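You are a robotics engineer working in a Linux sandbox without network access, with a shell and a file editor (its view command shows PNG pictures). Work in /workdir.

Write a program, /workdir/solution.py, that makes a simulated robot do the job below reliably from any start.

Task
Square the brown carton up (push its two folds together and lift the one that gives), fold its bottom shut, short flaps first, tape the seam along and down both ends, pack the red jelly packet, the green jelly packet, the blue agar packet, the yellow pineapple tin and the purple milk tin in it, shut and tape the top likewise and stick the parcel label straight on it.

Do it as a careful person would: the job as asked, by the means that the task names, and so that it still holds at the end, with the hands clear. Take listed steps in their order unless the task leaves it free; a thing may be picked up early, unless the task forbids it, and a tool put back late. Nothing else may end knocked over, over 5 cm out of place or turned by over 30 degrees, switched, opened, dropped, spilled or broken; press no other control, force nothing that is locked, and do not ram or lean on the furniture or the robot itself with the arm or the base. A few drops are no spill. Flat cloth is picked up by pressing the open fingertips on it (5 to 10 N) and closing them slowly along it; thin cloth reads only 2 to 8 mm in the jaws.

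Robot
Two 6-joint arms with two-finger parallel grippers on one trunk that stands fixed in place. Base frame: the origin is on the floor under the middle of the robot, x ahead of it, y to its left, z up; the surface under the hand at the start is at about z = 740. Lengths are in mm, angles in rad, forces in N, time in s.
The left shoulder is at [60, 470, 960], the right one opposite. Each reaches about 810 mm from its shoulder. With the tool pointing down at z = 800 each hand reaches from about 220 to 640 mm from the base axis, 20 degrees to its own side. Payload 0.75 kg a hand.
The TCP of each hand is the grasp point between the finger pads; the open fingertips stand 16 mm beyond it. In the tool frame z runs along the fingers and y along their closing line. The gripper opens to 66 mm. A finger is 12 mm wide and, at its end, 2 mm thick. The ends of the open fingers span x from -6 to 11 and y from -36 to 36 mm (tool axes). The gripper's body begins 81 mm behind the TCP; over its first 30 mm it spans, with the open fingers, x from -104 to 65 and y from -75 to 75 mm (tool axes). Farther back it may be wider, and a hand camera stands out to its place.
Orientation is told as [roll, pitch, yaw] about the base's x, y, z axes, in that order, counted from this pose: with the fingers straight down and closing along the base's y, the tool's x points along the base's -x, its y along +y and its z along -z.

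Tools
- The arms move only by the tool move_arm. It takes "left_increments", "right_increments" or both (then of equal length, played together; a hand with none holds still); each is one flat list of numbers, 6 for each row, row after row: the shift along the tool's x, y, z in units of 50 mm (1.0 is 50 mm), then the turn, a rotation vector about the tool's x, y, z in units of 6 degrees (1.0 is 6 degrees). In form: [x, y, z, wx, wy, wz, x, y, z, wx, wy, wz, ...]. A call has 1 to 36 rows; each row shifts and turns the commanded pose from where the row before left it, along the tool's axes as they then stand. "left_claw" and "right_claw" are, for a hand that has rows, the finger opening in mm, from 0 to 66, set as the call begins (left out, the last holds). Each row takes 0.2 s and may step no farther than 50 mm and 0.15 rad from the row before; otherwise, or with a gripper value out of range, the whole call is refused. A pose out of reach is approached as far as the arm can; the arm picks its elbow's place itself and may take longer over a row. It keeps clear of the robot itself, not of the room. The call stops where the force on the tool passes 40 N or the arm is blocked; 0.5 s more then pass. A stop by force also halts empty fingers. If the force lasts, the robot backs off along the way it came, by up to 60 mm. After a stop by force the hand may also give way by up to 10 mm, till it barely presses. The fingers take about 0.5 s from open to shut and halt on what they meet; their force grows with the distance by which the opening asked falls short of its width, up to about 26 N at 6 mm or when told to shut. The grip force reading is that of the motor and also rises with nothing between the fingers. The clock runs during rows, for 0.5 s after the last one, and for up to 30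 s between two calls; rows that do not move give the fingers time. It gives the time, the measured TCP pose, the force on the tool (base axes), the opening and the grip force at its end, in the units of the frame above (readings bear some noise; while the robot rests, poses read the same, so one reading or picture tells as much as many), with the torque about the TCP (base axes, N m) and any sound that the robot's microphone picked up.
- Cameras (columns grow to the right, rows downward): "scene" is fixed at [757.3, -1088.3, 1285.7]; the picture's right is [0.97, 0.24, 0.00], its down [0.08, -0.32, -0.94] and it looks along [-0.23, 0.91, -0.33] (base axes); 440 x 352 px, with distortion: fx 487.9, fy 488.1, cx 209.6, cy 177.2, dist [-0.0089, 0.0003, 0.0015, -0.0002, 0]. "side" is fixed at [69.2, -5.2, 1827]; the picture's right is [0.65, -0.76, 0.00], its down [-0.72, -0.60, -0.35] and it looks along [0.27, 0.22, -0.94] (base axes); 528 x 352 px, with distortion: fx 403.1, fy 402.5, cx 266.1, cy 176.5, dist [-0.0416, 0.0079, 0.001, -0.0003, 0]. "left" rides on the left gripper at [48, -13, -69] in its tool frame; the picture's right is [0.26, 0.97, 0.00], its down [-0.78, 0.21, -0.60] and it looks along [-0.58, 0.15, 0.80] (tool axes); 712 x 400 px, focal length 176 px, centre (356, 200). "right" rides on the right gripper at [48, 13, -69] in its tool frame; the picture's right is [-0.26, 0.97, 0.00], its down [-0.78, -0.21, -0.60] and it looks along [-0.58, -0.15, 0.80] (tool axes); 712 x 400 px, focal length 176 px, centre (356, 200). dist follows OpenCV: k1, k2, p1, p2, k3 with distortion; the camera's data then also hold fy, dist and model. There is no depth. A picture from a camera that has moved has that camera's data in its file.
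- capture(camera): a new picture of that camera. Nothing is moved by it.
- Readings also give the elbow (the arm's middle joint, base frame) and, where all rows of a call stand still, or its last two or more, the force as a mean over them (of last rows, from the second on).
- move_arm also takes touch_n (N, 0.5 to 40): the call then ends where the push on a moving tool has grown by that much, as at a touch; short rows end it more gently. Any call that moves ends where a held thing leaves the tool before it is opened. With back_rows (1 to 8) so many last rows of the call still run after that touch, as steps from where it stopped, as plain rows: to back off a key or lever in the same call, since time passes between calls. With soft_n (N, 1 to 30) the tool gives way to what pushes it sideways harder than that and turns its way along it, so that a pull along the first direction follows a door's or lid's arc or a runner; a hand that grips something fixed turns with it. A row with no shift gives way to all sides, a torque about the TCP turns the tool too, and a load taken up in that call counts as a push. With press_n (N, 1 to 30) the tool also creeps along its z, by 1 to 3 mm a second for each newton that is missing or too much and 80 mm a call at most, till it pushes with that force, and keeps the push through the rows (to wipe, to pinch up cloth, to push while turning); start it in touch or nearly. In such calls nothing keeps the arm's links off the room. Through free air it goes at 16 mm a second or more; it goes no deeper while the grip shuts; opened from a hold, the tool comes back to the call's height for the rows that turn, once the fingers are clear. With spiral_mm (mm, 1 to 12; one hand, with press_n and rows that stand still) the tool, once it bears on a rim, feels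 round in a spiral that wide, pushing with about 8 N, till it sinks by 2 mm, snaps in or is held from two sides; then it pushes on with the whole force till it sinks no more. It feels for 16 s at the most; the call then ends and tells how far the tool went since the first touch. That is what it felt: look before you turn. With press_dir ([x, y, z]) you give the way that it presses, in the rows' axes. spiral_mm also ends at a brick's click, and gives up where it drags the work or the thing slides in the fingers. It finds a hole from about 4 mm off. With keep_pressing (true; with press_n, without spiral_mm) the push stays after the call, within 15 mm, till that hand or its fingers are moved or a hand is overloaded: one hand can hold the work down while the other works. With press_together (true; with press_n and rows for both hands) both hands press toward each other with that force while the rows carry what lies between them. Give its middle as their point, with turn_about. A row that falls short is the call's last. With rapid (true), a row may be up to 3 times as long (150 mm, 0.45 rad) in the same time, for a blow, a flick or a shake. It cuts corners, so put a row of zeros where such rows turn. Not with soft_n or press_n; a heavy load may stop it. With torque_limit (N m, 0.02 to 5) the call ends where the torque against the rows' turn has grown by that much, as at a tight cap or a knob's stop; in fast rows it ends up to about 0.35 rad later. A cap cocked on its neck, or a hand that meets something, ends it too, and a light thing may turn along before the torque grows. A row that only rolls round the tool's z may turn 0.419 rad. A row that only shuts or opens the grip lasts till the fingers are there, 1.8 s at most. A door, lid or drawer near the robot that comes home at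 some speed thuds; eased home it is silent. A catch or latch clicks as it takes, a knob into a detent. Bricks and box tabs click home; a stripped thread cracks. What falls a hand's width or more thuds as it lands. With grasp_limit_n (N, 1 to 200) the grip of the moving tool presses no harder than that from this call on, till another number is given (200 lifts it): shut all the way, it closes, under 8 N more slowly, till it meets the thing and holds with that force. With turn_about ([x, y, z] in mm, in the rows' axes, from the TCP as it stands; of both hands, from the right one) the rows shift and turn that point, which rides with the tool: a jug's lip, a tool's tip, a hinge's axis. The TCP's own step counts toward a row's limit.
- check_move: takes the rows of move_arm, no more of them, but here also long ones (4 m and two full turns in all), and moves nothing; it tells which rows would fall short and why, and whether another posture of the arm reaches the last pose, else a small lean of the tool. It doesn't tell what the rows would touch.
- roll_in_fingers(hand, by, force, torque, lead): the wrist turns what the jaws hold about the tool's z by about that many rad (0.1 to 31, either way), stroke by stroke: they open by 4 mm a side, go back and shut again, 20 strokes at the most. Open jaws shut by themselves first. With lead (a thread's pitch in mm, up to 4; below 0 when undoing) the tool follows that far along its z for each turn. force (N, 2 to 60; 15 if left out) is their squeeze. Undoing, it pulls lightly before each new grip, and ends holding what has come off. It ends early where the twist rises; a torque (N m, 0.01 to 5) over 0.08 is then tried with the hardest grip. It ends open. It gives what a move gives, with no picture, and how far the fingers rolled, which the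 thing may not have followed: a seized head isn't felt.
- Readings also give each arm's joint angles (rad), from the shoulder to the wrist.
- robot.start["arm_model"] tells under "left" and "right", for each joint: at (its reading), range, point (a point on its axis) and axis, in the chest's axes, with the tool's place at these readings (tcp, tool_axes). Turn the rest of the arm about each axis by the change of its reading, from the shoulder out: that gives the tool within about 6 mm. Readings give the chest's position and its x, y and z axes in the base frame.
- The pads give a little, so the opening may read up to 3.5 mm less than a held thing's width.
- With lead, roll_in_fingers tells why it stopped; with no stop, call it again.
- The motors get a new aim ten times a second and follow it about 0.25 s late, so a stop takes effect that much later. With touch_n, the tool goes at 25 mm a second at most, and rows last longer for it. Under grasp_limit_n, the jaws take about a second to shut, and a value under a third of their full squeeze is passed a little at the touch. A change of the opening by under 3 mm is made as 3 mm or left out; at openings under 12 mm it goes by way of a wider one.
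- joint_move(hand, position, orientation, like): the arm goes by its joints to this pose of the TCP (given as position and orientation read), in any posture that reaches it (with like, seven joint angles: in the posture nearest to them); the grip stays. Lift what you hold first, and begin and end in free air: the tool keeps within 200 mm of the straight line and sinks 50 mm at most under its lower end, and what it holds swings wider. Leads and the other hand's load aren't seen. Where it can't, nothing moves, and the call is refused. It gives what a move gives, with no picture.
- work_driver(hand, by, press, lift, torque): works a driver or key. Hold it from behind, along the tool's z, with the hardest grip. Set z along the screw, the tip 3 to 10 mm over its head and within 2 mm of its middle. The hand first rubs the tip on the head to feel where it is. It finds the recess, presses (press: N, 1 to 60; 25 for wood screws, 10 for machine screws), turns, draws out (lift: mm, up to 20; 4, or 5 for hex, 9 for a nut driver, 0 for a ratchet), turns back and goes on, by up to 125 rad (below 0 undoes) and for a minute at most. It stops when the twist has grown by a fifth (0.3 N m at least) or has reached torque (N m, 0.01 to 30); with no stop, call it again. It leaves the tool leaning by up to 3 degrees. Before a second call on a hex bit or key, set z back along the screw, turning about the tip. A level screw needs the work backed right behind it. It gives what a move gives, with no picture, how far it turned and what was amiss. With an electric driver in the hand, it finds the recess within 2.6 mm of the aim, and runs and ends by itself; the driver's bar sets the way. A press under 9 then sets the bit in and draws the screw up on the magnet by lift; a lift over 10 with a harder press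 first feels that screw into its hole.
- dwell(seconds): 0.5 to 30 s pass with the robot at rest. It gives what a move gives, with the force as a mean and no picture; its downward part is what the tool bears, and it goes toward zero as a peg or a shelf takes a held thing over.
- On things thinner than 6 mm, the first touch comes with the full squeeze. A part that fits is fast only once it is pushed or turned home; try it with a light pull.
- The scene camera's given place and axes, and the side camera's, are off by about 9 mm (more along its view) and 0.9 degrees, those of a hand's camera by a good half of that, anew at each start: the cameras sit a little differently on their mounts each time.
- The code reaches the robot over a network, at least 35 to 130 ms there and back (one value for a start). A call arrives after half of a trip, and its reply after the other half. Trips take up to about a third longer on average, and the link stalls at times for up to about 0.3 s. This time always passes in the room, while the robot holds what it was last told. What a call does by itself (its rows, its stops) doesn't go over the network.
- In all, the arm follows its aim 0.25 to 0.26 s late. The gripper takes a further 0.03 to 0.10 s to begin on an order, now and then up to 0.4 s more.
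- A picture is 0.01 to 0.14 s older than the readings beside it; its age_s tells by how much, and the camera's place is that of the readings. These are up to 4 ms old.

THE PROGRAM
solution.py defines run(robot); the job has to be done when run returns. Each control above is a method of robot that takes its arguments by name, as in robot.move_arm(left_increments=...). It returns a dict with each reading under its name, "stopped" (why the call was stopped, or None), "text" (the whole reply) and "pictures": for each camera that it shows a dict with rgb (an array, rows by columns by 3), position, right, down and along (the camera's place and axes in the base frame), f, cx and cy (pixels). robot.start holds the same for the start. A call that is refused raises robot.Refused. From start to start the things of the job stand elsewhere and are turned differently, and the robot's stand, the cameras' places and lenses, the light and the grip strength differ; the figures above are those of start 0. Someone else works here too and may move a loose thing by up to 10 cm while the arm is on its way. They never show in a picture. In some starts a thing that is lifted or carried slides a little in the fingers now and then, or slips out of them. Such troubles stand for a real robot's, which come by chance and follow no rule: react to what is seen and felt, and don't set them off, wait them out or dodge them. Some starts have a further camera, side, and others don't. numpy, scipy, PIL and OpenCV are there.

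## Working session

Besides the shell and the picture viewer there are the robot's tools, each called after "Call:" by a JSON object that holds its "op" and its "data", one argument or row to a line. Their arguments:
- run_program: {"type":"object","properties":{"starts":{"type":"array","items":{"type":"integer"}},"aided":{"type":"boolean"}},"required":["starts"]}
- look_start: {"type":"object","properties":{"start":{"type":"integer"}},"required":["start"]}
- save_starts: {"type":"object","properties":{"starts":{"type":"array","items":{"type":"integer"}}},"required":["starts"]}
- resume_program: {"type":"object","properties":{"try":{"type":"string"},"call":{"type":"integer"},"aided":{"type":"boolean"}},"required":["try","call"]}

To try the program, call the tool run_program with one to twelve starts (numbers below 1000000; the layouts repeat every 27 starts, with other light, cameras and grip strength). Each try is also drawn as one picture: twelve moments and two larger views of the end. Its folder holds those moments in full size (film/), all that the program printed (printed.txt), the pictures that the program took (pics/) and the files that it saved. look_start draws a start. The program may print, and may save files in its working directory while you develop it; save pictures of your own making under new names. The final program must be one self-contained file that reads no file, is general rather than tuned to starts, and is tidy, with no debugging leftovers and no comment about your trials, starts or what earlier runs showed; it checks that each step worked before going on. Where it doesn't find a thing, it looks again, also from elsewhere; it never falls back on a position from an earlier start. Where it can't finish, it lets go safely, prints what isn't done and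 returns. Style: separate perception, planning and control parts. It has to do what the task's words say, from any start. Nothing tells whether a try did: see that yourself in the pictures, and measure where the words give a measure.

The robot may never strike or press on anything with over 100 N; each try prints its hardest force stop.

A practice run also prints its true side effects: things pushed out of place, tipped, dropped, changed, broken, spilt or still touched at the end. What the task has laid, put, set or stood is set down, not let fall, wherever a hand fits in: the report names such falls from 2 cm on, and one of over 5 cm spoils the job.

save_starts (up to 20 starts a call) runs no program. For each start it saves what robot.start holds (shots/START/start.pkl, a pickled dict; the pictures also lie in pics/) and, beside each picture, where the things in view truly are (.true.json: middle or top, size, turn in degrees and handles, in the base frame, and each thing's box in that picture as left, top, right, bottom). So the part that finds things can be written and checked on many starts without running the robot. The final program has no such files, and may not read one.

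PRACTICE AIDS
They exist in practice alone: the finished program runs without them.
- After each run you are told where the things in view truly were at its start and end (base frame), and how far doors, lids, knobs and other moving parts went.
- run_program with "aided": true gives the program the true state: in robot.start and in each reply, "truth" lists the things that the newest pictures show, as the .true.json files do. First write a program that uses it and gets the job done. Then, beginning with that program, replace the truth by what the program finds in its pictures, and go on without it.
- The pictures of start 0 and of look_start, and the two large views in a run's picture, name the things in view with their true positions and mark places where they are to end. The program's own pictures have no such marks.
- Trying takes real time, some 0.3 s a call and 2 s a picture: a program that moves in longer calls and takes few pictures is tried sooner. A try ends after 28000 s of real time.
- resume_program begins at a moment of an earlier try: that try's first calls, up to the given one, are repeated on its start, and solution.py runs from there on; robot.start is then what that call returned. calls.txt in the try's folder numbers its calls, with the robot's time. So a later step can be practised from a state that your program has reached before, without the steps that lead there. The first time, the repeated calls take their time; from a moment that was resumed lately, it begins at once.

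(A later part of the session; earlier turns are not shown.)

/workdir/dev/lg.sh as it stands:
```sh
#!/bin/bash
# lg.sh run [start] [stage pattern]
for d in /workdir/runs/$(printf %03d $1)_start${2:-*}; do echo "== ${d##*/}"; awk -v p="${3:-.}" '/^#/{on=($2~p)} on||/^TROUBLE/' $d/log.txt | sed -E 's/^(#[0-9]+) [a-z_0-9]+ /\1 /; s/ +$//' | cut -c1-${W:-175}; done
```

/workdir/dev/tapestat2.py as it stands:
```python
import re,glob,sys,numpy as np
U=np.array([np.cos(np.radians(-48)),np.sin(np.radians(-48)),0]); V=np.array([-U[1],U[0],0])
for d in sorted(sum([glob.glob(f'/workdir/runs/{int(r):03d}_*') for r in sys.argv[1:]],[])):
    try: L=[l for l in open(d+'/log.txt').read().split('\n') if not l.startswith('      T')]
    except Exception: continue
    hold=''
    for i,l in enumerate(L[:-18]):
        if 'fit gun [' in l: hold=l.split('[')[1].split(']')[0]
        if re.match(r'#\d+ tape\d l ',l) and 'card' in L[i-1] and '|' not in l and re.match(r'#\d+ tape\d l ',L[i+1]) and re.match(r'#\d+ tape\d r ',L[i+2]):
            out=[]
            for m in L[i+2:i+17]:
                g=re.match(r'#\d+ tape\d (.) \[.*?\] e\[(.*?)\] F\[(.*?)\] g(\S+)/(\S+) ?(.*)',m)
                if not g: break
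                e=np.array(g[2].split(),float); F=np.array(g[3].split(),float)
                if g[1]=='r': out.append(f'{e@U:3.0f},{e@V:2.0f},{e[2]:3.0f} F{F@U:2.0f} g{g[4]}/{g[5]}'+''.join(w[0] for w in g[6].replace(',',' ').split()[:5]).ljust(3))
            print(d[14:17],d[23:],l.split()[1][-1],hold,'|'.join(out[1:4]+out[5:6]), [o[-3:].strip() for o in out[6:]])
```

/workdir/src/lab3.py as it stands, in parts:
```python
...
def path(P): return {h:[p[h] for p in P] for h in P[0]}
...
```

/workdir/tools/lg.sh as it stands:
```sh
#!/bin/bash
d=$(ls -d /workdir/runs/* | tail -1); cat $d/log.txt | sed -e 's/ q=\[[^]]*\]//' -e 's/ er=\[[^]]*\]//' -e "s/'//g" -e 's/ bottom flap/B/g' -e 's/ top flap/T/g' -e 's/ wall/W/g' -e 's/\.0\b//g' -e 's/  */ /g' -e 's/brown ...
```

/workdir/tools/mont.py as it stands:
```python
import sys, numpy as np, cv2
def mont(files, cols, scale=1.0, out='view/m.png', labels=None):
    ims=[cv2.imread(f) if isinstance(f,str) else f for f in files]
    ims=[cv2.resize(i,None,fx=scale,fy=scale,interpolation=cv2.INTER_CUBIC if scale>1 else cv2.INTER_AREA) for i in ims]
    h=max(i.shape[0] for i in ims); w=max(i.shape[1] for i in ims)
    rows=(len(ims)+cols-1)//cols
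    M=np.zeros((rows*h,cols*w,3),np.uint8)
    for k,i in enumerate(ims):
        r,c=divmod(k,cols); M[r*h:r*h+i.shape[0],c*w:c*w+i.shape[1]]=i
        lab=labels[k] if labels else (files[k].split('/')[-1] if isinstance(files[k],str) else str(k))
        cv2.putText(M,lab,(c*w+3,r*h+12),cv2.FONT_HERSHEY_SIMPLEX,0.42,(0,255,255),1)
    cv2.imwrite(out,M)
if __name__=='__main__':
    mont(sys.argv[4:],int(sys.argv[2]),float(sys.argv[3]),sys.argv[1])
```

Call:
{"op": "resume_program", "data": {
  "try": "121_start1012",
  "call": 287,
  "aided": true
}}

```text
start 1012: the program ran to its end; ended at 765 s after 80 calls; force stops 0; side effects: none; picture: runs/124_start1012/film.png
truly, at the start (base frame, mm): brown carton middle [436.0, 137.0, 742.0], turned -117.0 degrees; red jelly packet middle [330.0, 400.0, 755.0], turned -103.0 degrees; brown carton inside top [401.0, 155.0, 818.0], turned -117.0 degrees; green jelly packet middle [414.0, 395.0, 755.0], turned -94.0 degrees; blue agar packet middle [437.0, 513.0, 752.0], turned -77.0 degrees; yellow pineapple tin middle [344.0, 551.0, 758.0], turned -109.0 degrees; purple milk tin middle [359.0, -288.0, 757.0], turned -69.0 degrees; parcel label middle [538.0, 421.0, 815.0], turned -88.0 degrees; brown carton back bottom flap middle [294.0, 41.0, 751.0], turned to 0.0 degrees (shut 90.0, open 0.0); brown carton right bottom flap middle [284.0, 12.0, 744.0], turned to -0.0 degrees (shut 90.0, open 0.0); brown carton back wall middle [369.0, 3.0, 751.0], turned to 178.0 degrees (shut 90.0, open 0.0); brown carton right wall middle [355.0, -24.0, 744.0], turned to 2.0 degrees (shut 90.0, open 0.0); label feeder middle [564.0, 421.0, 777.0], turned -88.0 degrees; brown carton back top flap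 middle [444.0, -35.0, 751.0], turned to 0.0 degrees (shut 90.0, open 0.0); brown carton right top flap middle [427.0, -60.0, 744.0], turned to -0.0 degrees (shut 90.0, open 0.0); brown carton front bottom flap middle [361.0, 174.0, 742.0], turned to 0.0 degrees (shut 90.0, open 0.0)
truly, at the end (base frame, mm): brown carton middle [456.0, 69.0, 787.0], turned -50.0 degrees; red jelly packet middle [465.0, -3.0, 762.0], turned -50.0 degrees; brown carton inside top [397.0, 20.0, 748.0], turned -50.0 degrees; purple milk tin middle [409.0, 36.0, 762.0], turned -102.0 degrees; parcel label middle [538.0, 421.0, 815.0], turned -88.0 degrees; brown carton right top flap middle [441.0, -36.0, 829.0], turned to 90.0 degrees (shut 90.0, open 0.0); brown carton left top flap middle [356.0, 71.0, 829.0], turned to 90.0 degrees (shut 90.0, open 0.0); brown carton back top flap middle [371.0, -10.0, 833.0], turned to 90.3 degrees (shut 90.0, open 0.0); brown carton right wall middle [467.0, -65.0, 787.0], turned to 87.4 degrees (shut 90.0, open 0.0); brown carton left wall middle [331.0, 100.0, 787.0], turned to 87.4 degrees (shut 90.0, open 0.0); brown carton front top flap middle [426.0, 45.0, 833.0], turned to 90.3 degrees (shut 90.0, open 0.0); brown carton back wall middle [342.0, -34.0, 787.0], turned to 92.6 degrees (shut 90.0, open 0.0); brown carton right bottom flap middle [441.0, -36.0, 745.0], turned to 89.7 degrees (shut 90.0, open 0.0); brown carton back bottom flap middle [371.0, -10.0, 742.0], turned to 90.0 degrees (shut 90.0, open 0.0); brown carton front bottom flap middle [426.0, 45.0, 742.0], turned to 90.0 degrees (shut 90.0, open 0.0); red tape gun middle [484.0, -419.0, 767.0], turned 179.0 degrees
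truly, parts that move: brown carton back bottom flap turns from 90 (shut) to 0 (open) degrees: 0 at the start, 0 to 90.1 on the way, 90 at the end; brown carton right bottom flap turns from 90 (shut) to 0 (open) degrees: -0 at the start, -0 to 89.7 on the way, 89.7 at the end; brown carton back wall turns from 90 (shut) to 0 (open) degrees: 178 at the start, 92.6 to 178 on the way, 92.6 at the end; brown carton right wall turns from 90 (shut) to 0 (open) degrees: 2 at the start, 2 to 87.4 on the way, 87.4 at the end; brown carton back top flap turns from 90 (shut) to 0 (open) degrees: 0 at the start, 0 to 90.3 on the way, 90.3 at the end; brown carton right top flap turns from 90 (shut) to 0 (open) degrees: -0 at the start, -0 to 90 on the way, 90 at the end; brown carton front bottom flap turns from 90 (shut) to 0 (open) degrees: 0 at the start, 0 to 90 on the way, 90 at the end; brown carton left top flap turns from 90 (shut) to 0 (open) degrees: 88.8 at the start, 88.8 to 90 on the way, 90 at the end
TROUBLE tape2 Trouble('the tape does not hold')
```

Call:
{"op": "resume_program", "data": {
  "try": "121_start1012",
  "call": 287,
  "aided": true
}}

```text
start 1012: the program ran to its end; ended at 765 s after 80 calls; force stops 0; side effects: none; picture: runs/125_start1012/film.png
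truly, at the start (base frame, mm): brown carton middle [436.0, 137.0, 742.0], turned -117.0 degrees; red jelly packet middle [330.0, 400.0, 755.0], turned -103.0 degrees; brown carton inside top [401.0, 155.0, 818.0], turned -117.0 degrees; green jelly packet middle [414.0, 395.0, 755.0], turned -94.0 degrees; blue agar packet middle [437.0, 513.0, 752.0], turned -77.0 degrees; yellow pineapple tin middle [344.0, 551.0, 758.0], turned -109.0 degrees; purple milk tin middle [359.0, -288.0, 757.0], turned -69.0 degrees; parcel label middle [538.0, 421.0, 815.0], turned -88.0 degrees; brown carton back bottom flap middle [294.0, 41.0, 751.0], turned to 0.0 degrees (shut 90.0, open 0.0); brown carton right bottom flap middle [284.0, 12.0, 744.0], turned to -0.0 degrees (shut 90.0, open 0.0); brown carton back wall middle [369.0, 3.0, 751.0], turned to 178.0 degrees (shut 90.0, open 0.0); brown carton right wall middle [355.0, -24.0, 744.0], turned to 2.0 degrees (shut 90.0, open 0.0); label feeder middle [564.0, 421.0, 777.0], turned -88.0 degrees; brown carton back top flap middle [444.0, -35.0, 751.0], turned to 0.0 degrees (shut 90.0, open 0.0); brown carton right top flap middle [427.0, -60.0, 744.0], turned to -0.0 degrees (shut 90.0, open 0.0); brown carton front bottom flap middle [361.0, 174.0, 742.0], turned to 0.0 degrees (shut 90.0, open 0.0)
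truly, at the end (base frame, mm): brown carton middle [456.0, 69.0, 787.0], turned -50.0 degrees; red jelly packet middle [465.0, -3.0, 762.0], turned -50.0 degrees; brown carton inside top [397.0, 20.0, 748.0], turned -50.0 degrees; purple milk tin middle [409.0, 36.0, 762.0], turned -102.0 degrees; parcel label middle [538.0, 421.0, 815.0], turned -88.0 degrees; brown carton right top flap middle [441.0, -36.0, 829.0], turned to 90.0 degrees (shut 90.0, open 0.0); brown carton left top flap middle [356.0, 72.0, 829.0], turned to 90.0 degrees (shut 90.0, open 0.0); brown carton back top flap middle [371.0, -10.0, 833.0], turned to 90.3 degrees (shut 90.0, open 0.0); brown carton right wall middle [467.0, -65.0, 787.0], turned to 87.4 degrees (shut 90.0, open 0.0); brown carton left wall middle [330.0, 100.0, 787.0], turned to 87.4 degrees (shut 90.0, open 0.0); brown carton front top flap middle [426.0, 45.0, 833.0], turned to 90.3 degrees (shut 90.0, open 0.0); brown carton back wall middle [342.0, -34.0, 787.0], turned to 92.6 degrees (shut 90.0, open 0.0); brown carton right bottom flap middle [441.0, -36.0, 745.0], turned to 89.7 degrees (shut 90.0, open 0.0); brown carton back bottom flap middle [371.0, -10.0, 742.0], turned to 90.0 degrees (shut 90.0, open 0.0); brown carton front bottom flap middle [426.0, 45.0, 742.0], turned to 90.0 degrees (shut 90.0, open 0.0); red tape gun middle [484.0, -420.0, 767.0], turned 179.0 degrees
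truly, parts that move: brown carton back bottom flap turns from 90 (shut) to 0 (open) degrees: 0 at the start, 0 to 90.1 on the way, 90 at the end; brown carton right bottom flap turns from 90 (shut) to 0 (open) degrees: -0 at the start, -0 to 89.7 on the way, 89.7 at the end; brown carton back wall turns from 90 (shut) to 0 (open) degrees: 178 at the start, 92.6 to 178 on the way, 92.6 at the end; brown carton right wall turns from 90 (shut) to 0 (open) degrees: 2 at the start, 2 to 87.4 on the way, 87.4 at the end; brown carton back top flap turns from 90 (shut) to 0 (open) degrees: 0 at the start, 0 to 90.3 on the way, 90.3 at the end; brown carton right top flap turns from 90 (shut) to 0 (open) degrees: -0 at the start, -0 to 90 on the way, 90 at the end; brown carton front bottom flap turns from 90 (shut) to 0 (open) degrees: 0 at the start, 0 to 90 on the way, 90 at the end; brown carton left top flap turns from 90 (shut) to 0 (open) degrees: 88.8 at the start, 88.8 to 90 on the way, 90 at the end
TROUBLE tape2 Trouble('the tape does not hold')
```

Call:
{"op": "resume_program", "data": {
  "try": "121_start1012",
  "call": 287,
  "aided": true
}}

```text
start 1012: the program ran to its end; ended at 761 s after 72 calls; force stops 0; side effects: none; picture: runs/126_start1012/film.png
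truly, at the start (base frame, mm): brown carton middle [436.0, 137.0, 742.0], turned -117.0 degrees; red jelly packet middle [330.0, 400.0, 755.0], turned -103.0 degrees; brown carton inside top [401.0, 155.0, 818.0], turned -117.0 degrees; green jelly packet middle [414.0, 395.0, 755.0], turned -94.0 degrees; blue agar packet middle [437.0, 513.0, 752.0], turned -77.0 degrees; yellow pineapple tin middle [344.0, 551.0, 758.0], turned -109.0 degrees; purple milk tin middle [359.0, -288.0, 757.0], turned -69.0 degrees; parcel label middle [538.0, 421.0, 815.0], turned -88.0 degrees; brown carton back bottom flap middle [294.0, 41.0, 751.0], turned to 0.0 degrees (shut 90.0, open 0.0); brown carton right bottom flap middle [284.0, 12.0, 744.0], turned to -0.0 degrees (shut 90.0, open 0.0); brown carton back wall middle [369.0, 3.0, 751.0], turned to 178.0 degrees (shut 90.0, open 0.0); brown carton right wall middle [355.0, -24.0, 744.0], turned to 2.0 degrees (shut 90.0, open 0.0); label feeder middle [564.0, 421.0, 777.0], turned -88.0 degrees; brown carton back top flap middle [444.0, -35.0, 751.0], turned to 0.0 degrees (shut 90.0, open 0.0); brown carton right top flap middle [427.0, -60.0, 744.0], turned to -0.0 degrees (shut 90.0, open 0.0); brown carton front bottom flap middle [361.0, 174.0, 742.0], turned to 0.0 degrees (shut 90.0, open 0.0)
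truly, at the end (base frame, mm): brown carton middle [456.0, 69.0, 787.0], turned -50.0 degrees; red jelly packet middle [465.0, -3.0, 762.0], turned -50.0 degrees; brown carton inside top [397.0, 21.0, 748.0], turned -50.0 degrees; green jelly packet middle [407.0, -52.0, 762.0], turned -51.0 degrees; purple milk tin middle [409.0, 37.0, 762.0], turned -102.0 degrees; parcel label middle [538.0, 421.0, 815.0], turned -88.0 degrees; brown carton back top flap middle [365.0, -14.0, 856.0], turned to 53.3 degrees (shut 90.0, open 0.0); brown carton left top flap middle [356.0, 72.0, 830.0], turned to 88.8 degrees (shut 90.0, open 0.0); brown carton front top flap middle [432.0, 50.0, 856.0], turned to 53.0 degrees (shut 90.0, open 0.0); brown carton right top flap middle [441.0, -36.0, 829.0], turned to 89.7 degrees (shut 90.0, open 0.0); brown carton left wall middle [330.0, 100.0, 787.0], turned to 87.4 degrees (shut 90.0, open 0.0); brown carton back wall middle [342.0, -33.0, 787.0], turned to 92.6 degrees (shut 90.0, open 0.0); brown carton right wall middle [467.0, -64.0, 787.0], turned to 87.4 degrees (shut 90.0, open 0.0); brown carton back bottom flap middle [371.0, -9.0, 742.0], turned to 90.0 degrees (shut 90.0, open 0.0); brown carton right bottom flap middle [441.0, -36.0, 745.0], turned to 89.7 degrees (shut 90.0, open 0.0); brown carton front bottom flap middle [426.0, 45.0, 742.0], turned to 90.0 degrees (shut 90.0, open 0.0)
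truly, parts that move: brown carton back bottom flap turns from 90 (shut) to 0 (open) degrees: 0 at the start, 0 to 90 on the way, 90 at the end; brown carton right bottom flap turns from 90 (shut) to 0 (open) degrees: -0 at the start, -0 to 89.7 on the way, 89.7 at the end; brown carton back wall turns from 90 (shut) to 0 (open) degrees: 178 at the start, 92.6 to 178 on the way, 92.6 at the end; brown carton right wall turns from 90 (shut) to 0 (open) degrees: 2 at the start, 2 to 87.4 on the way, 87.4 at the end; brown carton back top flap turns from 90 (shut) to 0 (open) degrees: 0 at the start, 0 to 90.3 on the way, 53.3 at the end; brown carton right top flap turns from 90 (shut) to 0 (open) degrees: -0 at the start, -0 to 90 on the way, 89.7 at the end; brown carton front bottom flap turns from 90 (shut) to 0 (open) degrees: 0 at the start, 0 to 90 on the way, 90 at the end; brown carton left top flap turns from 90 (shut) to 0 (open) degrees: 88.8 at the start, 88.8 to 90 on the way, 88.8 at the end
TROUBLE tape2 Trouble('the tape does not hold')
```

```bash
cd /workdir && python3 dev/tapestat2.py 124 125 126; for r in 124 125 126; do python3 dev/roller.py $r '*' 7; done; grep -H CHECK runs/12[4-6]*/log.txt
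```

```text
124 1012 2 53 45 42   4, 0,  5 F 4 g22/22   |  4, 0,  0 F-8 g22/22   |  4,-3, -1 F-3 g22/22r  | 14,-6, -8 F-3 g23/22r   ['rsr', '', 's', '', '']
125 1012 2 53 45 42  11, 3,  4 F 4 g23/22r  |  4,-1,  0 F-8 g22/21   |  4,-3, -1 F-1 g22/22sr | 14,-6, -7 F-4 g23/22r   ['sr', 'r', 's', '', '']
126 1012 2 53 45 42  19, 7,  4 F 2 g24/22r  |  5, 1,  0 F-8 g22/22rsrr|  5,-0,  3 F-4 g22/22   | 13,-5, -9 F-5 g24/22    ['', '', '', '', '']
/workdir/runs/124_start1012
316 c [-181.    5.  187.] h [-163.    3.  280.] x [-0.19  0.02 -0.98] t 89 low 33.0 22/22
318 c [-170.    2.  184.] h [-153.    1.  278.] x [-0.17  0.01 -0.99] t 90 low 30.0 22/22
320 c [-110.    6.  272.] h [-79.   4. 362.] x [-0.33  0.02 -0.94] t 89 low 111.0 22/22
322 c [-110.    2.  253.] h [-80.   3. 343.] x [-0.31 -0.01 -0.95] t 91 low 92.0 22/22 rip
324 c [-86.   2. 253.] h [-57.   2. 343.] x [-0.3   0.   -0.95] t 90 low 93.0 22/21 rip
329 c [179.  -3. 238.] h [260.  -2. 288.] x [-0.85 -0.01 -0.53] t 90 low 89.0 23/22 rip
336 c [231.  -1. 135.] h [324.   3. 158.] x [-0.97 -0.05 -0.24] t 91 low 14.0 22/22 rip, snap, rip
/workdir/runs/125_start1012
316 c [-181.    5.  187.] h [-163.    4.  280.] x [-0.2   0.01 -0.98] t 89 low 33.0 22/22
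318 c [-165.    4.  183.] h [-146.    3.  276.] x [-0.2   0.   -0.98] t 90 low 28.0 23/22 rip
320 c [-111.    4.  270.] h [-80.   4. 360.] x [-0.32 -0.01 -0.95] t 90 low 109.0 22/21
322 c [-110.    1.  253.] h [-80.   1. 343.] x [-0.32 -0.01 -0.95] t 91 low 92.0 22/22 snap, rip
324 c [-86.   2. 253.] h [-57.   2. 343.] x [-0.31 -0.   -0.95] t 90 low 93.0 22/22 rip
329 c [177.  -3. 238.] h [258.  -2. 287.] x [-0.85 -0.01 -0.52] t 90 low 89.0 23/22 rip
336 c [230.  -2. 134.] h [322.   2. 158.] x [-0.97 -0.04 -0.25] t 91 low 11.0 22/22 snap, rip
/workdir/runs/126_start1012
316 c [-181.    5.  187.] h [-163.    3.  280.] x [-0.19  0.02 -0.98] t 89 low 33.0 22/22
318 c [-160.    2.  182.] h [-137.    3.  274.] x [-0.25 -0.01 -0.97] t 92 low 24.0 24/22 rip
320 c [-110.   -1.  268.] h [-80.   6. 358.] x [-0.32 -0.06 -0.95] t 94 low 106.0 22/22 rip, snap, rip, rip
322 c [-110.   -3.  254.] h [-80.   6. 343.] x [-0.32 -0.1  -0.94] t 95 low 91.0 22/22
324 c [-87.  -3. 253.] h [-58.   5. 344.] x [-0.3  -0.09 -0.95] t 95 low 91.0 22/22
329 c [176. -12. 237.] h [258.   4. 283.] x [-0.86 -0.17 -0.48] t 99 low 88.0 24/22
336 c [230. -15. 130.] h [319.   7. 156.] x [-0.93 -0.23 -0.27] t 94 low 4.0 23/22
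runs/124_start1012/log.txt:   CHECK ends_are_taped False
runs/124_start1012/log.txt:   CHECK ends_are_taped False
runs/125_start1012/log.txt:   CHECK ends_are_taped False
runs/125_start1012/log.txt:   CHECK ends_are_taped False
```

```bash
cd /workdir && sed -n 245,310p prog/1_see.py && sed -n 585,729p prog/1_see.py
```

```text
                      start + wall @ vec(0, -BOARD / 2, -hinge)))
    return model


# The tape gun, in its own axes: x along the handle toward the roller, z along the roll's axle.
GUN_END, GUN_AXIS, HUB, ROLLER = 153.0, 29.0, (39, 27), vec(144, -33, -5)
GUN_SWAP = 168.0  # between a flipped and an unflipped gun whose handles lie in the same place
HANDLE = Prism([(10.2, -12), (10.2, 12), (7.5, 15), (-7.5, 15), (-10.2, 12), (-10.2, -12), (-7.5, -15),
                (7.5, -15)], -148.5, -19, 4.0)
ROLL_RADIUS = 53.0
PLATE = block((-40, 100), (-16, 46), (-29, -26), coloured=False)
GUN_PARTS = [drum(36.5, (25.5, 26), *HUB), drum(ROLL_RADIUS, (-25, 24), *HUB, coloured=False), PLATE]
ROLL_PARTS = [drum(ROLL_RADIUS, (-25, 24), *HUB), PLATE]


def gun(R, p):
    return [(HANDLE, R @ np.column_stack([Y, Z, X]), p)] + [(shape, R, p) for shape in GUN_PARTS]


def lying_gun(spot, flipped):
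    """The gun with its roller ahead along the spot's u, or turned end over end."""
    return gun(about(Z, spot.yaw) @ about(Y, 180 * flipped), spot.at(height=GUN_AXIS))


@dataclass(frozen=True)
class Lie:
    """A way in which the gun can come to rest: flat, or on the rim of its roll."""
    R: np.ndarray
    flat: bool
    flipped: bool = False

    def pose(self, x, y, yaw, pitch=0.0):
        """The gun's axes and middle, given where its roll is."""
        R = about(Z, yaw) @ about(Y, pitch) @ self.R
        return R, vec(x, y, TABLE + (GUN_AXIS if self.flat else ROLL_RADIUS)) - R @ vec(*HUB, 0)


LIES = (Lie(np.eye(3), True), Lie(about(Y, 180), True, True),
        *(Lie(about(Y, pitch) @ about(X, -90), False) for pitch in (48.5, -21.6)))


@dataclass(frozen=True)
class Hold:
    """How the gun lies in the fingers: its angle to them, and its middle in the tool's axes."""
    tilt: float
    x: float
    z: float

    @property
    def R(self):
        return about(Y, self.tilt - 90)

    @property
    def roller(self):
        return vec(self.x, 0, self.z) + self.R @ ROLLER

    def model(self, tool):
        return gun(tool.R @ self.R, tool.p + tool.R @ vec(self.x, 0, self.z))


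USUAL_HOLD = Hold(53.0, 47.0, 40.0)


@dataclass(frozen=True)
class Good:
    """A thing to be packed; a tin has the radius of its lid's coloured middle."""
        stripe = np.array([s.at(u, v * good.width, good.height) for u in range(-28, 29, 4) for v in (-0.42, -0.3)])
        return sum(np.median(view.colour_at('pale', stripe)[0]) for view in views)
    if paleness(turned) > paleness(spot):
        spot = fit(views, lambda v: sought.build(Spot(*v)), astuple(turned), (5, 5, 5), good.kind, (4, 3, 3)).spot
    return replace(spot, yaw=wrap(spot.yaw, -90, 180))


def find_gun(views, near, flipped):
    """The gun's spot and whether it lies flipped: unflipped, it shows its hub beyond the handle."""
    for state in (False, True):
        spot = sought_gun(state).find(views, near.shifted(u=GUN_SWAP * (flipped - state)))
        if spot:
            unflipped = spot.shifted(u=GUN_SWAP * state)
            if coloured_at(views, 'hub', unflipped.at(*HUB, GUN_AXIS + 26), 22) > 0.6:
                return unflipped, False
            if state and spot.at(-HUB[0], HUB[1])[0] > TABLE_EDGE:
                return spot, True
    return None


def likeliest_roll(views, lie):
    """Try the gun everywhere and at every yaw: red along the handle, none around it, and brown at the roll."""
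    R, p = lie.pose(0, 0, 0)
    probes = [('gun', p + x * R[:, 0], ((0, 1), (-26, -0.5), (26, -0.5))) for x in (-138, -102, -66, -30)]
    probes += [('gun', p - 165 * R[:, 0], ((0, -1),)), ('taped card', p + R @ vec(HUB[0], 66, 0), ((0, 2),))]
    (cells, *_), plans = zip(*(plan_of(views, kind, point[2] - TABLE) for kind, point, _ in probes))
    options = []
    for yaw in range(-180, 180, 8):
        score = np.where(cells[..., 0] > TABLE_EDGE + 15, 0.0, -np.inf)
        for (_, point, weights), plan in zip(probes, plans):
            for v, weight in weights:
                shift = about(Z, yaw) @ (point + v * Y) / CELL
                score += weight * cv2.warpAffine(plan, np.c_[np.eye(2), -shift[:2]], plan.shape[::-1])
        cell = np.unravel_index(score.argmax(), score.shape)
        options.append((score[cell], *cells[cell][:2], yaw))
    return max(options)[1:]


def find_fallen_gun(views):
    """How the gun rests, wherever it is and however it is turned, with its axes and middle."""
    options = [(0.15, None, None)]
    for lie in LIES:
        handle = best_fit(views, lambda v: gun(*lie.pose(*v)), [(*likeliest_roll(views, lie), 0)],
                          (15, 15, 8, 1 if lie.flat else 6), 'gun', (10, 7, 5, 3, 3), 0.3)
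        if handle:
            roll = fit(views, lambda v: [(part, *lie.pose(*v)) for part in ROLL_PARTS], handle.values,
                       (2, 2, 1, 1), 'taped card', (3, 3))
            options.append((handle.match * roll.match, lie, lie.pose(*handle.values)))
    return max(options, key=lambda option: option[0])[1:]


def coloured_at(views, kind, point, radius):
    """What share of a level ring round a point has the colour."""
    ring = np.array([point + radius * vec(cos(a), sin(a), 0) for a in range(0, 360, 20)])
    values = np.concatenate([value[shown] for value, shown in (view.colour_at(kind, ring) for view in views)])
    return (values > 0.5).mean() if len(values) else 0.0


def find_hold(views, tool):
    found = best_fit(views, lambda v: Hold(*v).model(tool), [astuple(USUAL_HOLD)], (8, 10, 10), 'gun',
                     (20, 12, 8, 5, 3, 3), 0.5)
    return found and Hold(*found.values)


def calibrate(views, calibration):
    """Fit the arms' and the cameras' errors to the flat carton; gives its spot, or None."""
    for hand in HANDS:
        calibration.values[hand][:] = 0
    for view in views:
        view.place()
    for hand in HANDS:
        calibration.tint[hand], calibration.light[hand] = measure_tint([v for v in views if v.hand == hand])
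    for spot in SOUGHT_CARTON.guess(views)[:1]:
        found = fit(views, lambda v: SOUGHT_CARTON.build(Spot(*v)), astuple(spot), (30, 30, 10),
                    'card', (30, 24, 16, 10, 6, 4, 3, 3), calibration=calibration)
        if found.match > 0.75:
            return found.spot
    return None


def find_lying(views, near, shear):
    """The carton on a long wall: values are that wall's spot and the shear."""
    guesses = [(*astuple(near), guess) for guess in (shear, 80, 55, 25)]
    guesses += [(*astuple(spot), 2) for spot in SOUGHT_CARTON.guess(views, near)[:1]]
    return best_fit(views, lambda v: carton(Spot(*v[:3]), None, v[3]), guesses, (20, 20, 10, 15), 'card',
                    (24, 16, 10, 6, 4, 3), 0.7)


def find_box(views, guess, middle, looks, kind):
    """The opened carton near a guess: values are its spot, its shear and its upper flaps' angles.

    looks are the ways in which those flaps may stand.
    """
    def build(v):
        return carton(Spot(*v[:3]), middle, v[3], v[4:])

    def search(spots, least):
        return best_fit(views, build, [(*astuple(spot), 90, *flaps) for spot in spots for flaps in looks],
                        (20, 20, 10, 8, *[12] * 4), kind, (24, 16, 10, 6, 4, 3), least)
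    around = [guess.shifted(50 * cos(a), 50 * sin(a), 15 * cos(3 * a)) for a in range(0, 360, 60)]
    return search([guess], 0.76) or search([guess.shifted(yaw=a) for a in (0, -20, 20)] + around, 0.66)


# ---- Telling whether a step has worked -------------------------------------------------

def shows_in_box(views, good, spot):
    """Whether a solid patch of the good's colour lies within the box's walls."""
    cells = np.array([[spot.at(u, v, FLOOR + good.height) for u in range(-100, 101, 4)] for v in range(-70, 71, 4)])
    patches = (((value > 0.7) & shown).astype(np.uint8) for value, shown in
               (view.colour_at(good.kind, cells) for view in views))
    return any(cv2.morphologyEx(patch, cv2.MORPH_OPEN, np.ones((3, 3), np.uint8)).sum() > 28 for patch in patches)


def stands_out(views, here, beside, normal):
    """Whether a face has another colour at some of its points than beside them."""
    for view in views:
        pixels = [view.project(np.array(points)) for points in (here, beside)]
        pixels = [p[view.shows(p)] for p in pixels]
        if unit(view.p - here[0]) @ normal > 0.2 and min(map(len, pixels)) > 3:
            a, b = (np.log(np.median(view.rgb[tuple(np.rint(p).astype(int).T[::-1])], axis=0) + 3) for p in pixels)
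            if np.linalg.norm(a - b) > 0.12:
                return True
    return False


def shows_tape(views, spot, top):
    """Whether the middle of a level face has the tape's colour."""
    points = np.array([spot.at(u, v, top) for u in range(-60, 61, 10) for v in (-10, 10)])
    tape = np.concatenate([value[shown] for value, shown in (view.colour_at('tape', points) for view in views)])
    return (tape > 0.5).sum() > len(tape) / 2


def seam_is_taped(views, spot, top):
    """Whether tape lies on both long flaps, all along the seam."""
    def patch(u, vs):
        return [spot.at(u + du, v, top) for du in range(-15, 16, 5) for v in vs]
    return all(stands_out(views, patch(u, (side * 6, side * 10)), patch(u, (side * 46, side * 54)), Z)
               for u in (-80, -40, 0, 40, 80) for side in (-1, 1))


def ends_are_taped(views, spot, top):
    def patch(end, vs):
        return [spot.at(end * HALF_LENGTH, v, top - under) for under in range(14, 29, 2) for v in vs]
    return all(stands_out(views, patch(end, (-10, 0, 10)), patch(end, (-54, -44, 44, 54)), end * spot.U)
               for end in (-1, 1))
```

```bash
cd /workdir && sed -n 334,372p prog/4_job.py; W=230 dev/lg.sh 121 1015 tape2 | grep -v "^   fit" | sed -E 's/^ +T .*(red tape gun.*)/      \1/' | sed -n '46,110p' | cut -c1-200
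```

```text
            self.carton, self.shear = place, 80
            for hand in HANDS:
                arms.carry(hand)

        def done():
            self.see_lying()
            return self.shear > 55
        arms, place = self.arms, tube_place(self.goods.values(), self.label)
        self.repeat('the carton does not open', act, done, 2 * TRIES)

    def pinch_flaps(self):
        self.arms.stay(HANDS, 7, claw=0, grip=LIGHT)
        if min(map(self.arms.gap, HANDS)) < BOARD / 3:
            raise Mishap('the fingers missed a flap')

    def stand_up(self):
        def act(number):
            if number:
                self.see_lying()
                if self.shear < 55:
                    self.square()
            tube = self.carton.shifted(u=WIDTH / 2 * cos(self.shear))
            ways = to_lying_flaps(tube)
            arms.travel(ways[0], 260, claw=40)
            arms.move(both(ways[1:-1]))
            arms.move(ways[-1], step=10)
            self.pinch_flaps()
            arms.move(tumbling(tube, STOOD_UP), step=15)
            arms.move(pinch(STOOD_UP, STANDING - 2, tilt=-25), step=5)
            arms.stay(HANDS, 4, claw=20)
            self.box = Box(STOOD_UP, STANDING)
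            self.carry_box()
        arms, self.box = self.arms, Box(STOOD_UP, STANDING)
        self.repeat('the carton does not stand', act, lambda: self.sees_box(UPRIGHT))

    # ---- The opened box ----------------------------------------------------------------

    def sees_box(self, *looks, kind='card', hands=HANDS, afar=False):
        """Look for the box, its upper flaps at about one of these sets of angles; update its place and theirs."""
#374 r [525 -160 970] e[0 4 5] F[12 1 -6] g22/29 rip
      red tape gun[494.0, -115.0, 922.0] y134.0 t93
#376 r [461 -241 1078] e[2 0 1] F[8 3 -5] g22/29 snap
      red tape gun[440.0, -209.0, 1019.0] y141.0 t93
#378 l [375 38 909] e[0 -1 2] F[0 1 -4] g66/0
      red tape gun[440.0, -209.0, 1019.0] y141.0 t93
#380 r [388 -533 1019] e[0 0 3] F[7 -2 -3] g22/27
      red tape gun[394.0, -517.0, 951.0] y-127.0 t92
#382 r [411 -533 1010] e[-1 0 2] F[-6 0 -7] g22/28
      red tape gun[391.0, -517.0, 946.0] y-175.0 t116
#384 r [414 -530 982] e[2 3 24] F[2 -1 1] g0/26  STOP stopped in row 8 (right hand): the held thing left the tool; the commanded pose is now the measured one
      T [449.0, 57.0, 787.0] y-51 t90 sh ? b:90,?,?,90 t:90,90,90,90
   LETGO Mishap('the fingers do not hold the tape gun')
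#386 l [376 37 912] e[0 0 0] F[-1 2 -1] g66/0 | r [412 -531 982] e[-1 -1 -1] F[-1 0 1] g66/0
      T [449.0, 57.0, 787.0] y-51 t90 sh ? b:90,?,?,90 t:90,90,90,90
#388 r [388 -530 1022] e[-2 0 -4] F[0 0 -4] g66/0
      T [449.0, 57.0, 787.0] y-51 t90 sh ? b:90,?,?,90 t:90,90,90,90
#391 l [369 73 997] e[0 0 -3] F[0 0 -6] g66/0
      T [449.0, 57.0, 787.0] y-51 t90 sh ? b:90,?,?,90 t:90,90,90,90
#394 r [290 -297 1059] e[0 -1 0] F[-1 -1 -1] g66/0
      T [449.0, 57.0, 787.0] y-51 t90 sh ? b:?,?,90,? t:90,90,90,90
#397 r [380 -227 1044] e[0 0 0] F[-5 -6 -3] g66/0
      T [449.0, 57.0, 787.0] y-51 t90 sh 87 b:?,?,90,? t:90,90,90,90
#400 r [468 -161 1034] e[1 0 1] F[-1 -3 0] g66/0
      T [449.0, 57.0, 787.0] y-51 t90 sh 87 b:?,?,90,? t:90,90,90,90
#403 r [567 -397 1033] e[2 -3 1] F[-8 -2 -4] g66/0
      red tape gun[577.0, -509.0, 789.0] y-178.0 t90
#406 r [458 -411 1043] e[0 -1 -1] F[6 1 0] g66/0
      red tape gun[577.0, -509.0, 789.0] y-178.0 t90
#409 r [346 -428 1057] e[0 -1 -2] F[7 2 2] g66/0
      red tape gun[577.0, -509.0, 789.0] y-178.0 t90
#412 r [623 -513 847] e[2 0 0] F[1 0 3] g56/0
      red tape gun[577.0, -509.0, 789.0] y-178.0 t90
#414 r [658 -514 798] e[7 -2 13] F[-6 -1 12] g56/0
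      red tape gun[577.0, -509.0, 789.0] y-178.0 t90
#416 r [658 -513 795] e[7 -1 11] F[-10 1 11] g34/34
      red tape gun[577.0, -509.0, 789.0] y-179.0 t90
#418 r [653 -560 790] e[1 -4 3] F[-8 5 6] g34/33
      red tape gun[572.0, -552.0, 788.0] y-162.0 t143
#420 r [652 -560 786] e[0 -3 -1] F[-5 2 2] g56/0
      red tape gun[565.0, -556.0, 767.0] y-157.0 t176
#422 r [631 -593 816] e[0 0 1] F[12 -6 -6] g56/0
      red tape gun[565.0, -556.0, 767.0] y-157.0 t176
#424 r [263 -264 1057] e[2 -1 -2] F[4 5 1] g66/0
      T [449.0, 57.0, 787.0] y-51 t90 sh 87 b:?,?,?,? t:90,90,90,90
#427 r [341 -184 1043] e[1 -2 -1] F[-5 -5 -2] g66/0
      T [449.0, 57.0, 787.0] y-51 t90 sh 87 b:?,?,90,? t:90,90,90,90
#430 r [418 -105 1034] e[1 -1 2] F[-5 -5 -2] g66/0
      T [449.0, 57.0, 787.0] y-51 t90 sh 87 b:90,?,90,? t:90,90,90,90
#433 r [551 -321 1033] e[3 -2 1] F[-7 -3 -3] g66/0
      red tape gun[565.0, -556.0, 767.0] y-157.0 t176
#436 r [447 -352 1044] e[2 -1 0] F[8 2 2] g66/0
      red tape gun[565.0, -556.0, 767.0] y-157.0 t176
#439 r [338 -385 1058] e[2 -1 -1] F[7 3 2] g66/0
      red tape gun[565.0, -556.0, 767.0] y-157.0 t176
#442 r [606 -537 850] e[2 -1 1] F[2 0 3] g56/0
      red tape gun[565.0, -556.0, 767.0] y-157.0 t176
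#444 r [641 -536 797] e[7 -3 11] F[-11 1 12] g56/0
      red tape gun[576.0, -558.0, 767.0] y-157.0 t174
#446 r [643 -534 798] e[9 -1 13] F[-5 0 11] g0/25
      red tape gun[579.0, -552.0, 767.0] y-152.0 t176
#448 r [631 -487 786] e[1 1 -1] F[-8 -2 4] g0/26
      red tape gun[577.0, -551.0, 767.0] y-148.0 t176
#450 r [632 -488 787] e[2 0 0] F[-6 -4 3] g56/0
      red tape gun[577.0, -551.0, 767.0] y-148.0 t176
```

```bash
cd /workdir && W=170 dev/lg.sh 121 1015 fold_top | sed -E 's/red tape gun.*//' | cut -c1-170 | head -60; sed -n '250,317p' runs/120_start1015/calls.txt | awk '{printf "%s:%s:%s ", $1,$2,substr($4,1,1)}'; ls runs/120_start1015/pics/*.png | tail -16 | xargs -n1 basename | tr '\n' ' '
```

```text
== 121_start1015
#284 l [361 146 1004] e[-3 0 -3] F[-3 3 0] g66/0 | r [364 -87 1009] e[0 1 2] F[8 7 1] g66/0
      T [453.0, 82.0, 787.0] y-50 t90 sh 87 b:?,?,?,90 t:-36,-39,-40,-36
   fit card [402  28 -50  92 -38 -38 -36 -36] m0.92 n297 s0.4
#288 l [389 112 886] e[1 0 1] F[0 -1 3] g3/0 | r [411 -54 887] e[0 2 1] F[1 2 4] g4/0
      T [453.0, 82.0, 787.0] y-50 t90 sh 87 b:?,?,?,90 t:-36,-39,-40,-36
#290 l [387 83 886] e[0 -1 1] F[1 0 -6] g3/0 | r [417 -82 888] e[-1 1 3] F[1 0 -5] g4/0
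      T [448.0, 60.0, 787.0] y-51 t90 sh 87 b:?,?,?,90 t:-36,-38,-40,-36
#292 l [367 116 1008] e[0 -1 1] F[7 -6 1] g66/0 | r [366 -116 1008] e[-1 1 1] F[7 6 0] g66/0
      T [448.0, 60.0, 787.0] y-51 t90 sh 87 b:?,?,?,90 t:-36,-38,-40,-36
   fit card [396   7 -52  92 -39 -38 -36 -36] m0.92 n271 s0.4
#296 l [278 170 960] e[1 0 0] F[6 -4 -1] g4/0 | r [515 -157 961] e[0 -1 1] F[-8 -3 0] g3/0
      T [448.0, 60.0, 787.0] y-51 t90 sh 87 b:?,90,?,90 t:-36,-38,-40,-36
#298 l [278 171 859] e[1 1 0] F[1 -1 2] g4/0 | r [515 -158 859] e[0 -1 0] F[1 1 4] g3/0
      T [448.0, 60.0, 787.0] y-51 t90 sh 87 b:?,90,?,90 t:-36,-38,-40,-36
#300 l [357 67 831] e[1 -3 4] F[2 -2 8] g4/0 | r [434 -53 830] e[-2 3 4] F[-2 0 8] g3/0
      T [448.0, 60.0, 787.0] y-51 t90 sh 87 b:?,90,90,90 t:?,113,?,115
#302 l [355 70 844] e[0 -1 4] F[4 -4 -1] g4/0 | r [445 -67 913] e[-1 1 2] F[0 2 -5] g3/0
      T [448.0, 60.0, 787.0] y-51 t90 sh 87 b:90,?,?,90 t:-36,62,?,96
#304 r [374 -33 882] e[-1 1 2] F[0 1 2] g66/0
      T [448.0, 60.0, 787.0] y-51 t90 sh ? b:90,?,?,90 t:-36,62,-40,96
#306 r [368 -18 843] e[4 1 7] F[1 -1 6] g66/0
      T [448.0, 60.0, 787.0] y-51 t90 sh ? b:?,?,90,90 t:-36,95,-45,96
#308 l [526 120 867] e[0 0 1] F[-8 4 1] g4/0
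      T [448.0, 60.0, 787.0] y-51 t90 sh 87 b:?,90,90,? t:-36,96,-46,96
#310 l [397 62 852] e[5 5 2] F[3 1 21] g4/0
      T [447.0, 61.0, 787.0] y-51 t90 sh ? b:?,?,90,90 t:90,96,-46,96
#312 r [278 -121 948] e[-1 1 2] F[5 5 -2] g66/0
      T [447.0, 60.0, 787.0] y-51 t90 sh ? b:90,?,?,90 t:90,90,-40,90
#314 r [266 -106 868] e[0 1 2] F[2 0 2] g45/0
      T [447.0, 60.0, 787.0] y-51 t90 sh ? b:90,?,?,90 t:90,90,-40,90
#316 r [376 -16 851] e[-4 1 2] F[-8 -11 13] g4/0
      T [447.0, 60.0, 787.0] y-51 t90 sh ? b:?,?,90,90 t:90,90,90,90
#319 l [426 78 943] e[1 0 2] F[9 -5 -2] g4/0 | r [366 -64 942] e[-1 2 1] F[5 5 -4] g4/0
      T [449.0, 56.0, 787.0] y-51 t90 sh 87 b:?,?,90,? t:53,89,52,89
#321 l [359 124 998] e[1 0 1] F[5 -5 -2] g66/0 | r [358 -109 998] e[0 1 2] F[0 0 -5] g66/0
      T [449.0, 56.0, 787.0] y-51 t90 sh 87 b:?,?,?,90 t:53,89,52,89
   fit card [398   4 -52  94  51  85  52  87] m0.95 n361 s0.5
DONE fold_top 324 [449.0, 56.0, 787.0] y-51 t90 sh 87 b:90,90,90,90 t:53,89,52,89
TROUBLE tape2 Trouble('the tape gun cannot be turned over')
250:585.1:m 251:585.1:c 252:590.0:m 253:591.8:m 254:592.9:m 255:595.1:m 256:599.6:m 257:599.7:c 258:601.9:m 259:602.0:c 260:602.1:c 261:609.6:m 262:617.5:m 263:620.9:m 264:620.9:c 265:621.0:c 266:627.2:m 267:628.9:m 268:636.7:m 269:638.7:m 270:642.6:m 271:644.8:m 272:649.8:m 273:656.0:m 274:661.7:m 275:663.3:m 276:667.5:m 277:669.3:m 278:671.7:m 279:673.5:j 280:676.5:m 281:678.2:j 282:681.0:m 283:681.1:c 284:681.2:c 285:688.8:m 286:690.4:m 287:696.0:m 288:697.8:m 289:700.7:m 290:702.6:j 291:705.4:m 292:707.4:j 293:710.2:m 294:710.2:c 295:710.3:c 296:718.0:m 297:719.7:m 298:725.5:m 299:727.3:m 300:730.2:m 301:732.2:j 302:735.0:m 303:736.9:j 304:739.7:m 305:739.7:c 306:739.8:c 307:742.9:m 308:743.0:c 309:743.0:c 310:746.1:m 311:746.2:c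 312:746.3:c 313:749.1:m 314:750.7:m 315:752.1:j 316:753.7:m 317:755.1:j 293_left.png 299_right.png 301_left.png 302_right.png 307_left.png 308_right.png 327_left.png 328_right.png 339_left.png 340_right.png 351_left.png 352_right.png 354_left.png 355_right.png 357_left.png 358_right.png 
```

View /workdir/runs/120_start1015/film.png

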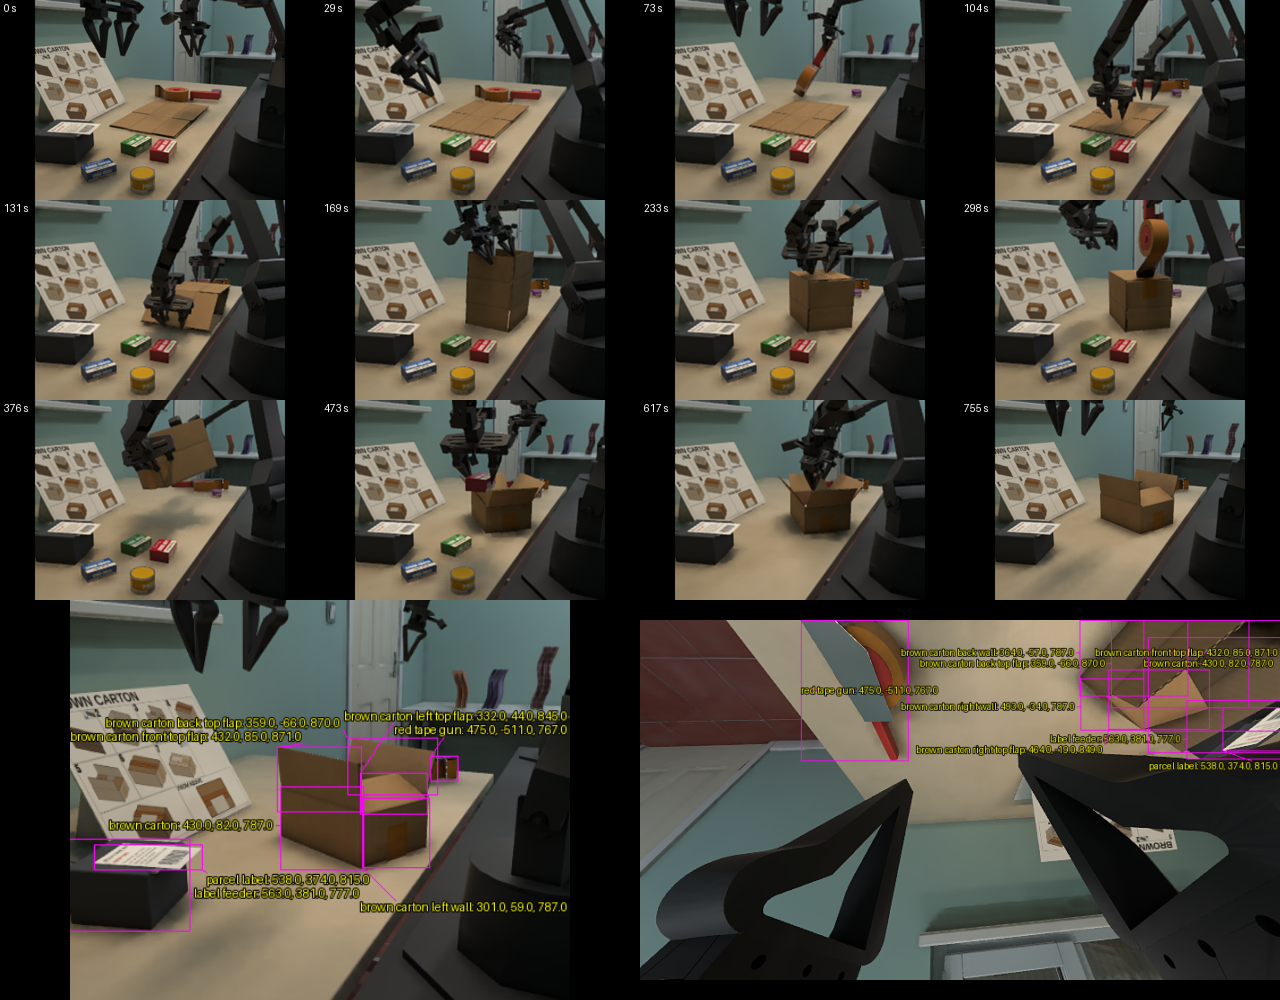

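```bash
cd /workdir && python3 - <<'E'
import sys,cv2,glob; sys.path.insert(0,'tools')
from mont import mont
P='runs/120_start1015/pics/'
fs=['301_left','307_left','327_left','339_left','302_right','308_right','328_right','340_right']
mont([cv2.imread(P+f+'.png')[0:250,200:520] for f in fs],4,1.25,labels=fs)
E
grep -h -E "fold_top" runs/10[5-9]_*/log.txt runs/121*/log.txt | grep -E "^#[0-9]+ fold_top l \[[0-9 -]*\] e\[[0-9 -]*\] F\[[0-9 -]*\] g[0-9/]* *$" | awk '{$1="";print}' | grep -E " 8[45][0-9]\]" | cut -c1-70
```

```text
 fold_top l [395 64 852] e[4 7 2] F[3 2 18] g4/0
 fold_top l [398 64 850] e[6 8 0] F[1 5 22] g4/0
 fold_top l [395 74 850] e[5 4 1] F[0 3 19] g4/0
 fold_top l [397 60 850] e[4 5 1] F[2 4 23] g4/0
 fold_top l [397 69 849] e[-3 -1 0] F[2 -1 18] g4/0
 fold_top l [395 62 850] e[4 6 1] F[1 3 20] g4/0
 fold_top l [402 80 851] e[6 7 2] F[2 5 22] g5/0
 fold_top l [390 66 851] e[-2 -1 1] F[-1 1 22] g4/0
 fold_top l [395 62 850] e[5 7 0] F[4 2 19] g4/0
 fold_top l [389 65 850] e[-3 -1 0] F[2 -2 18] g4/0
 fold_top l [408 77 851] e[7 5 2] F[5 0 20] g4/0
 fold_top l [393 55 851] e[0 1 2] F[2 -2 21] g5/0
 fold_top l [393 75 850] e[1 5 0] F[3 1 17] g5/0
 fold_top l [403 75 850] e[5 4 1] F[2 2 19] g4/0
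 fold_top l [391 70 850] e[-2 -1 0] F[3 -2 20] g4/0
 fold_top l [397 62 852] e[5 5 2] F[3 1 21] g4/0
```

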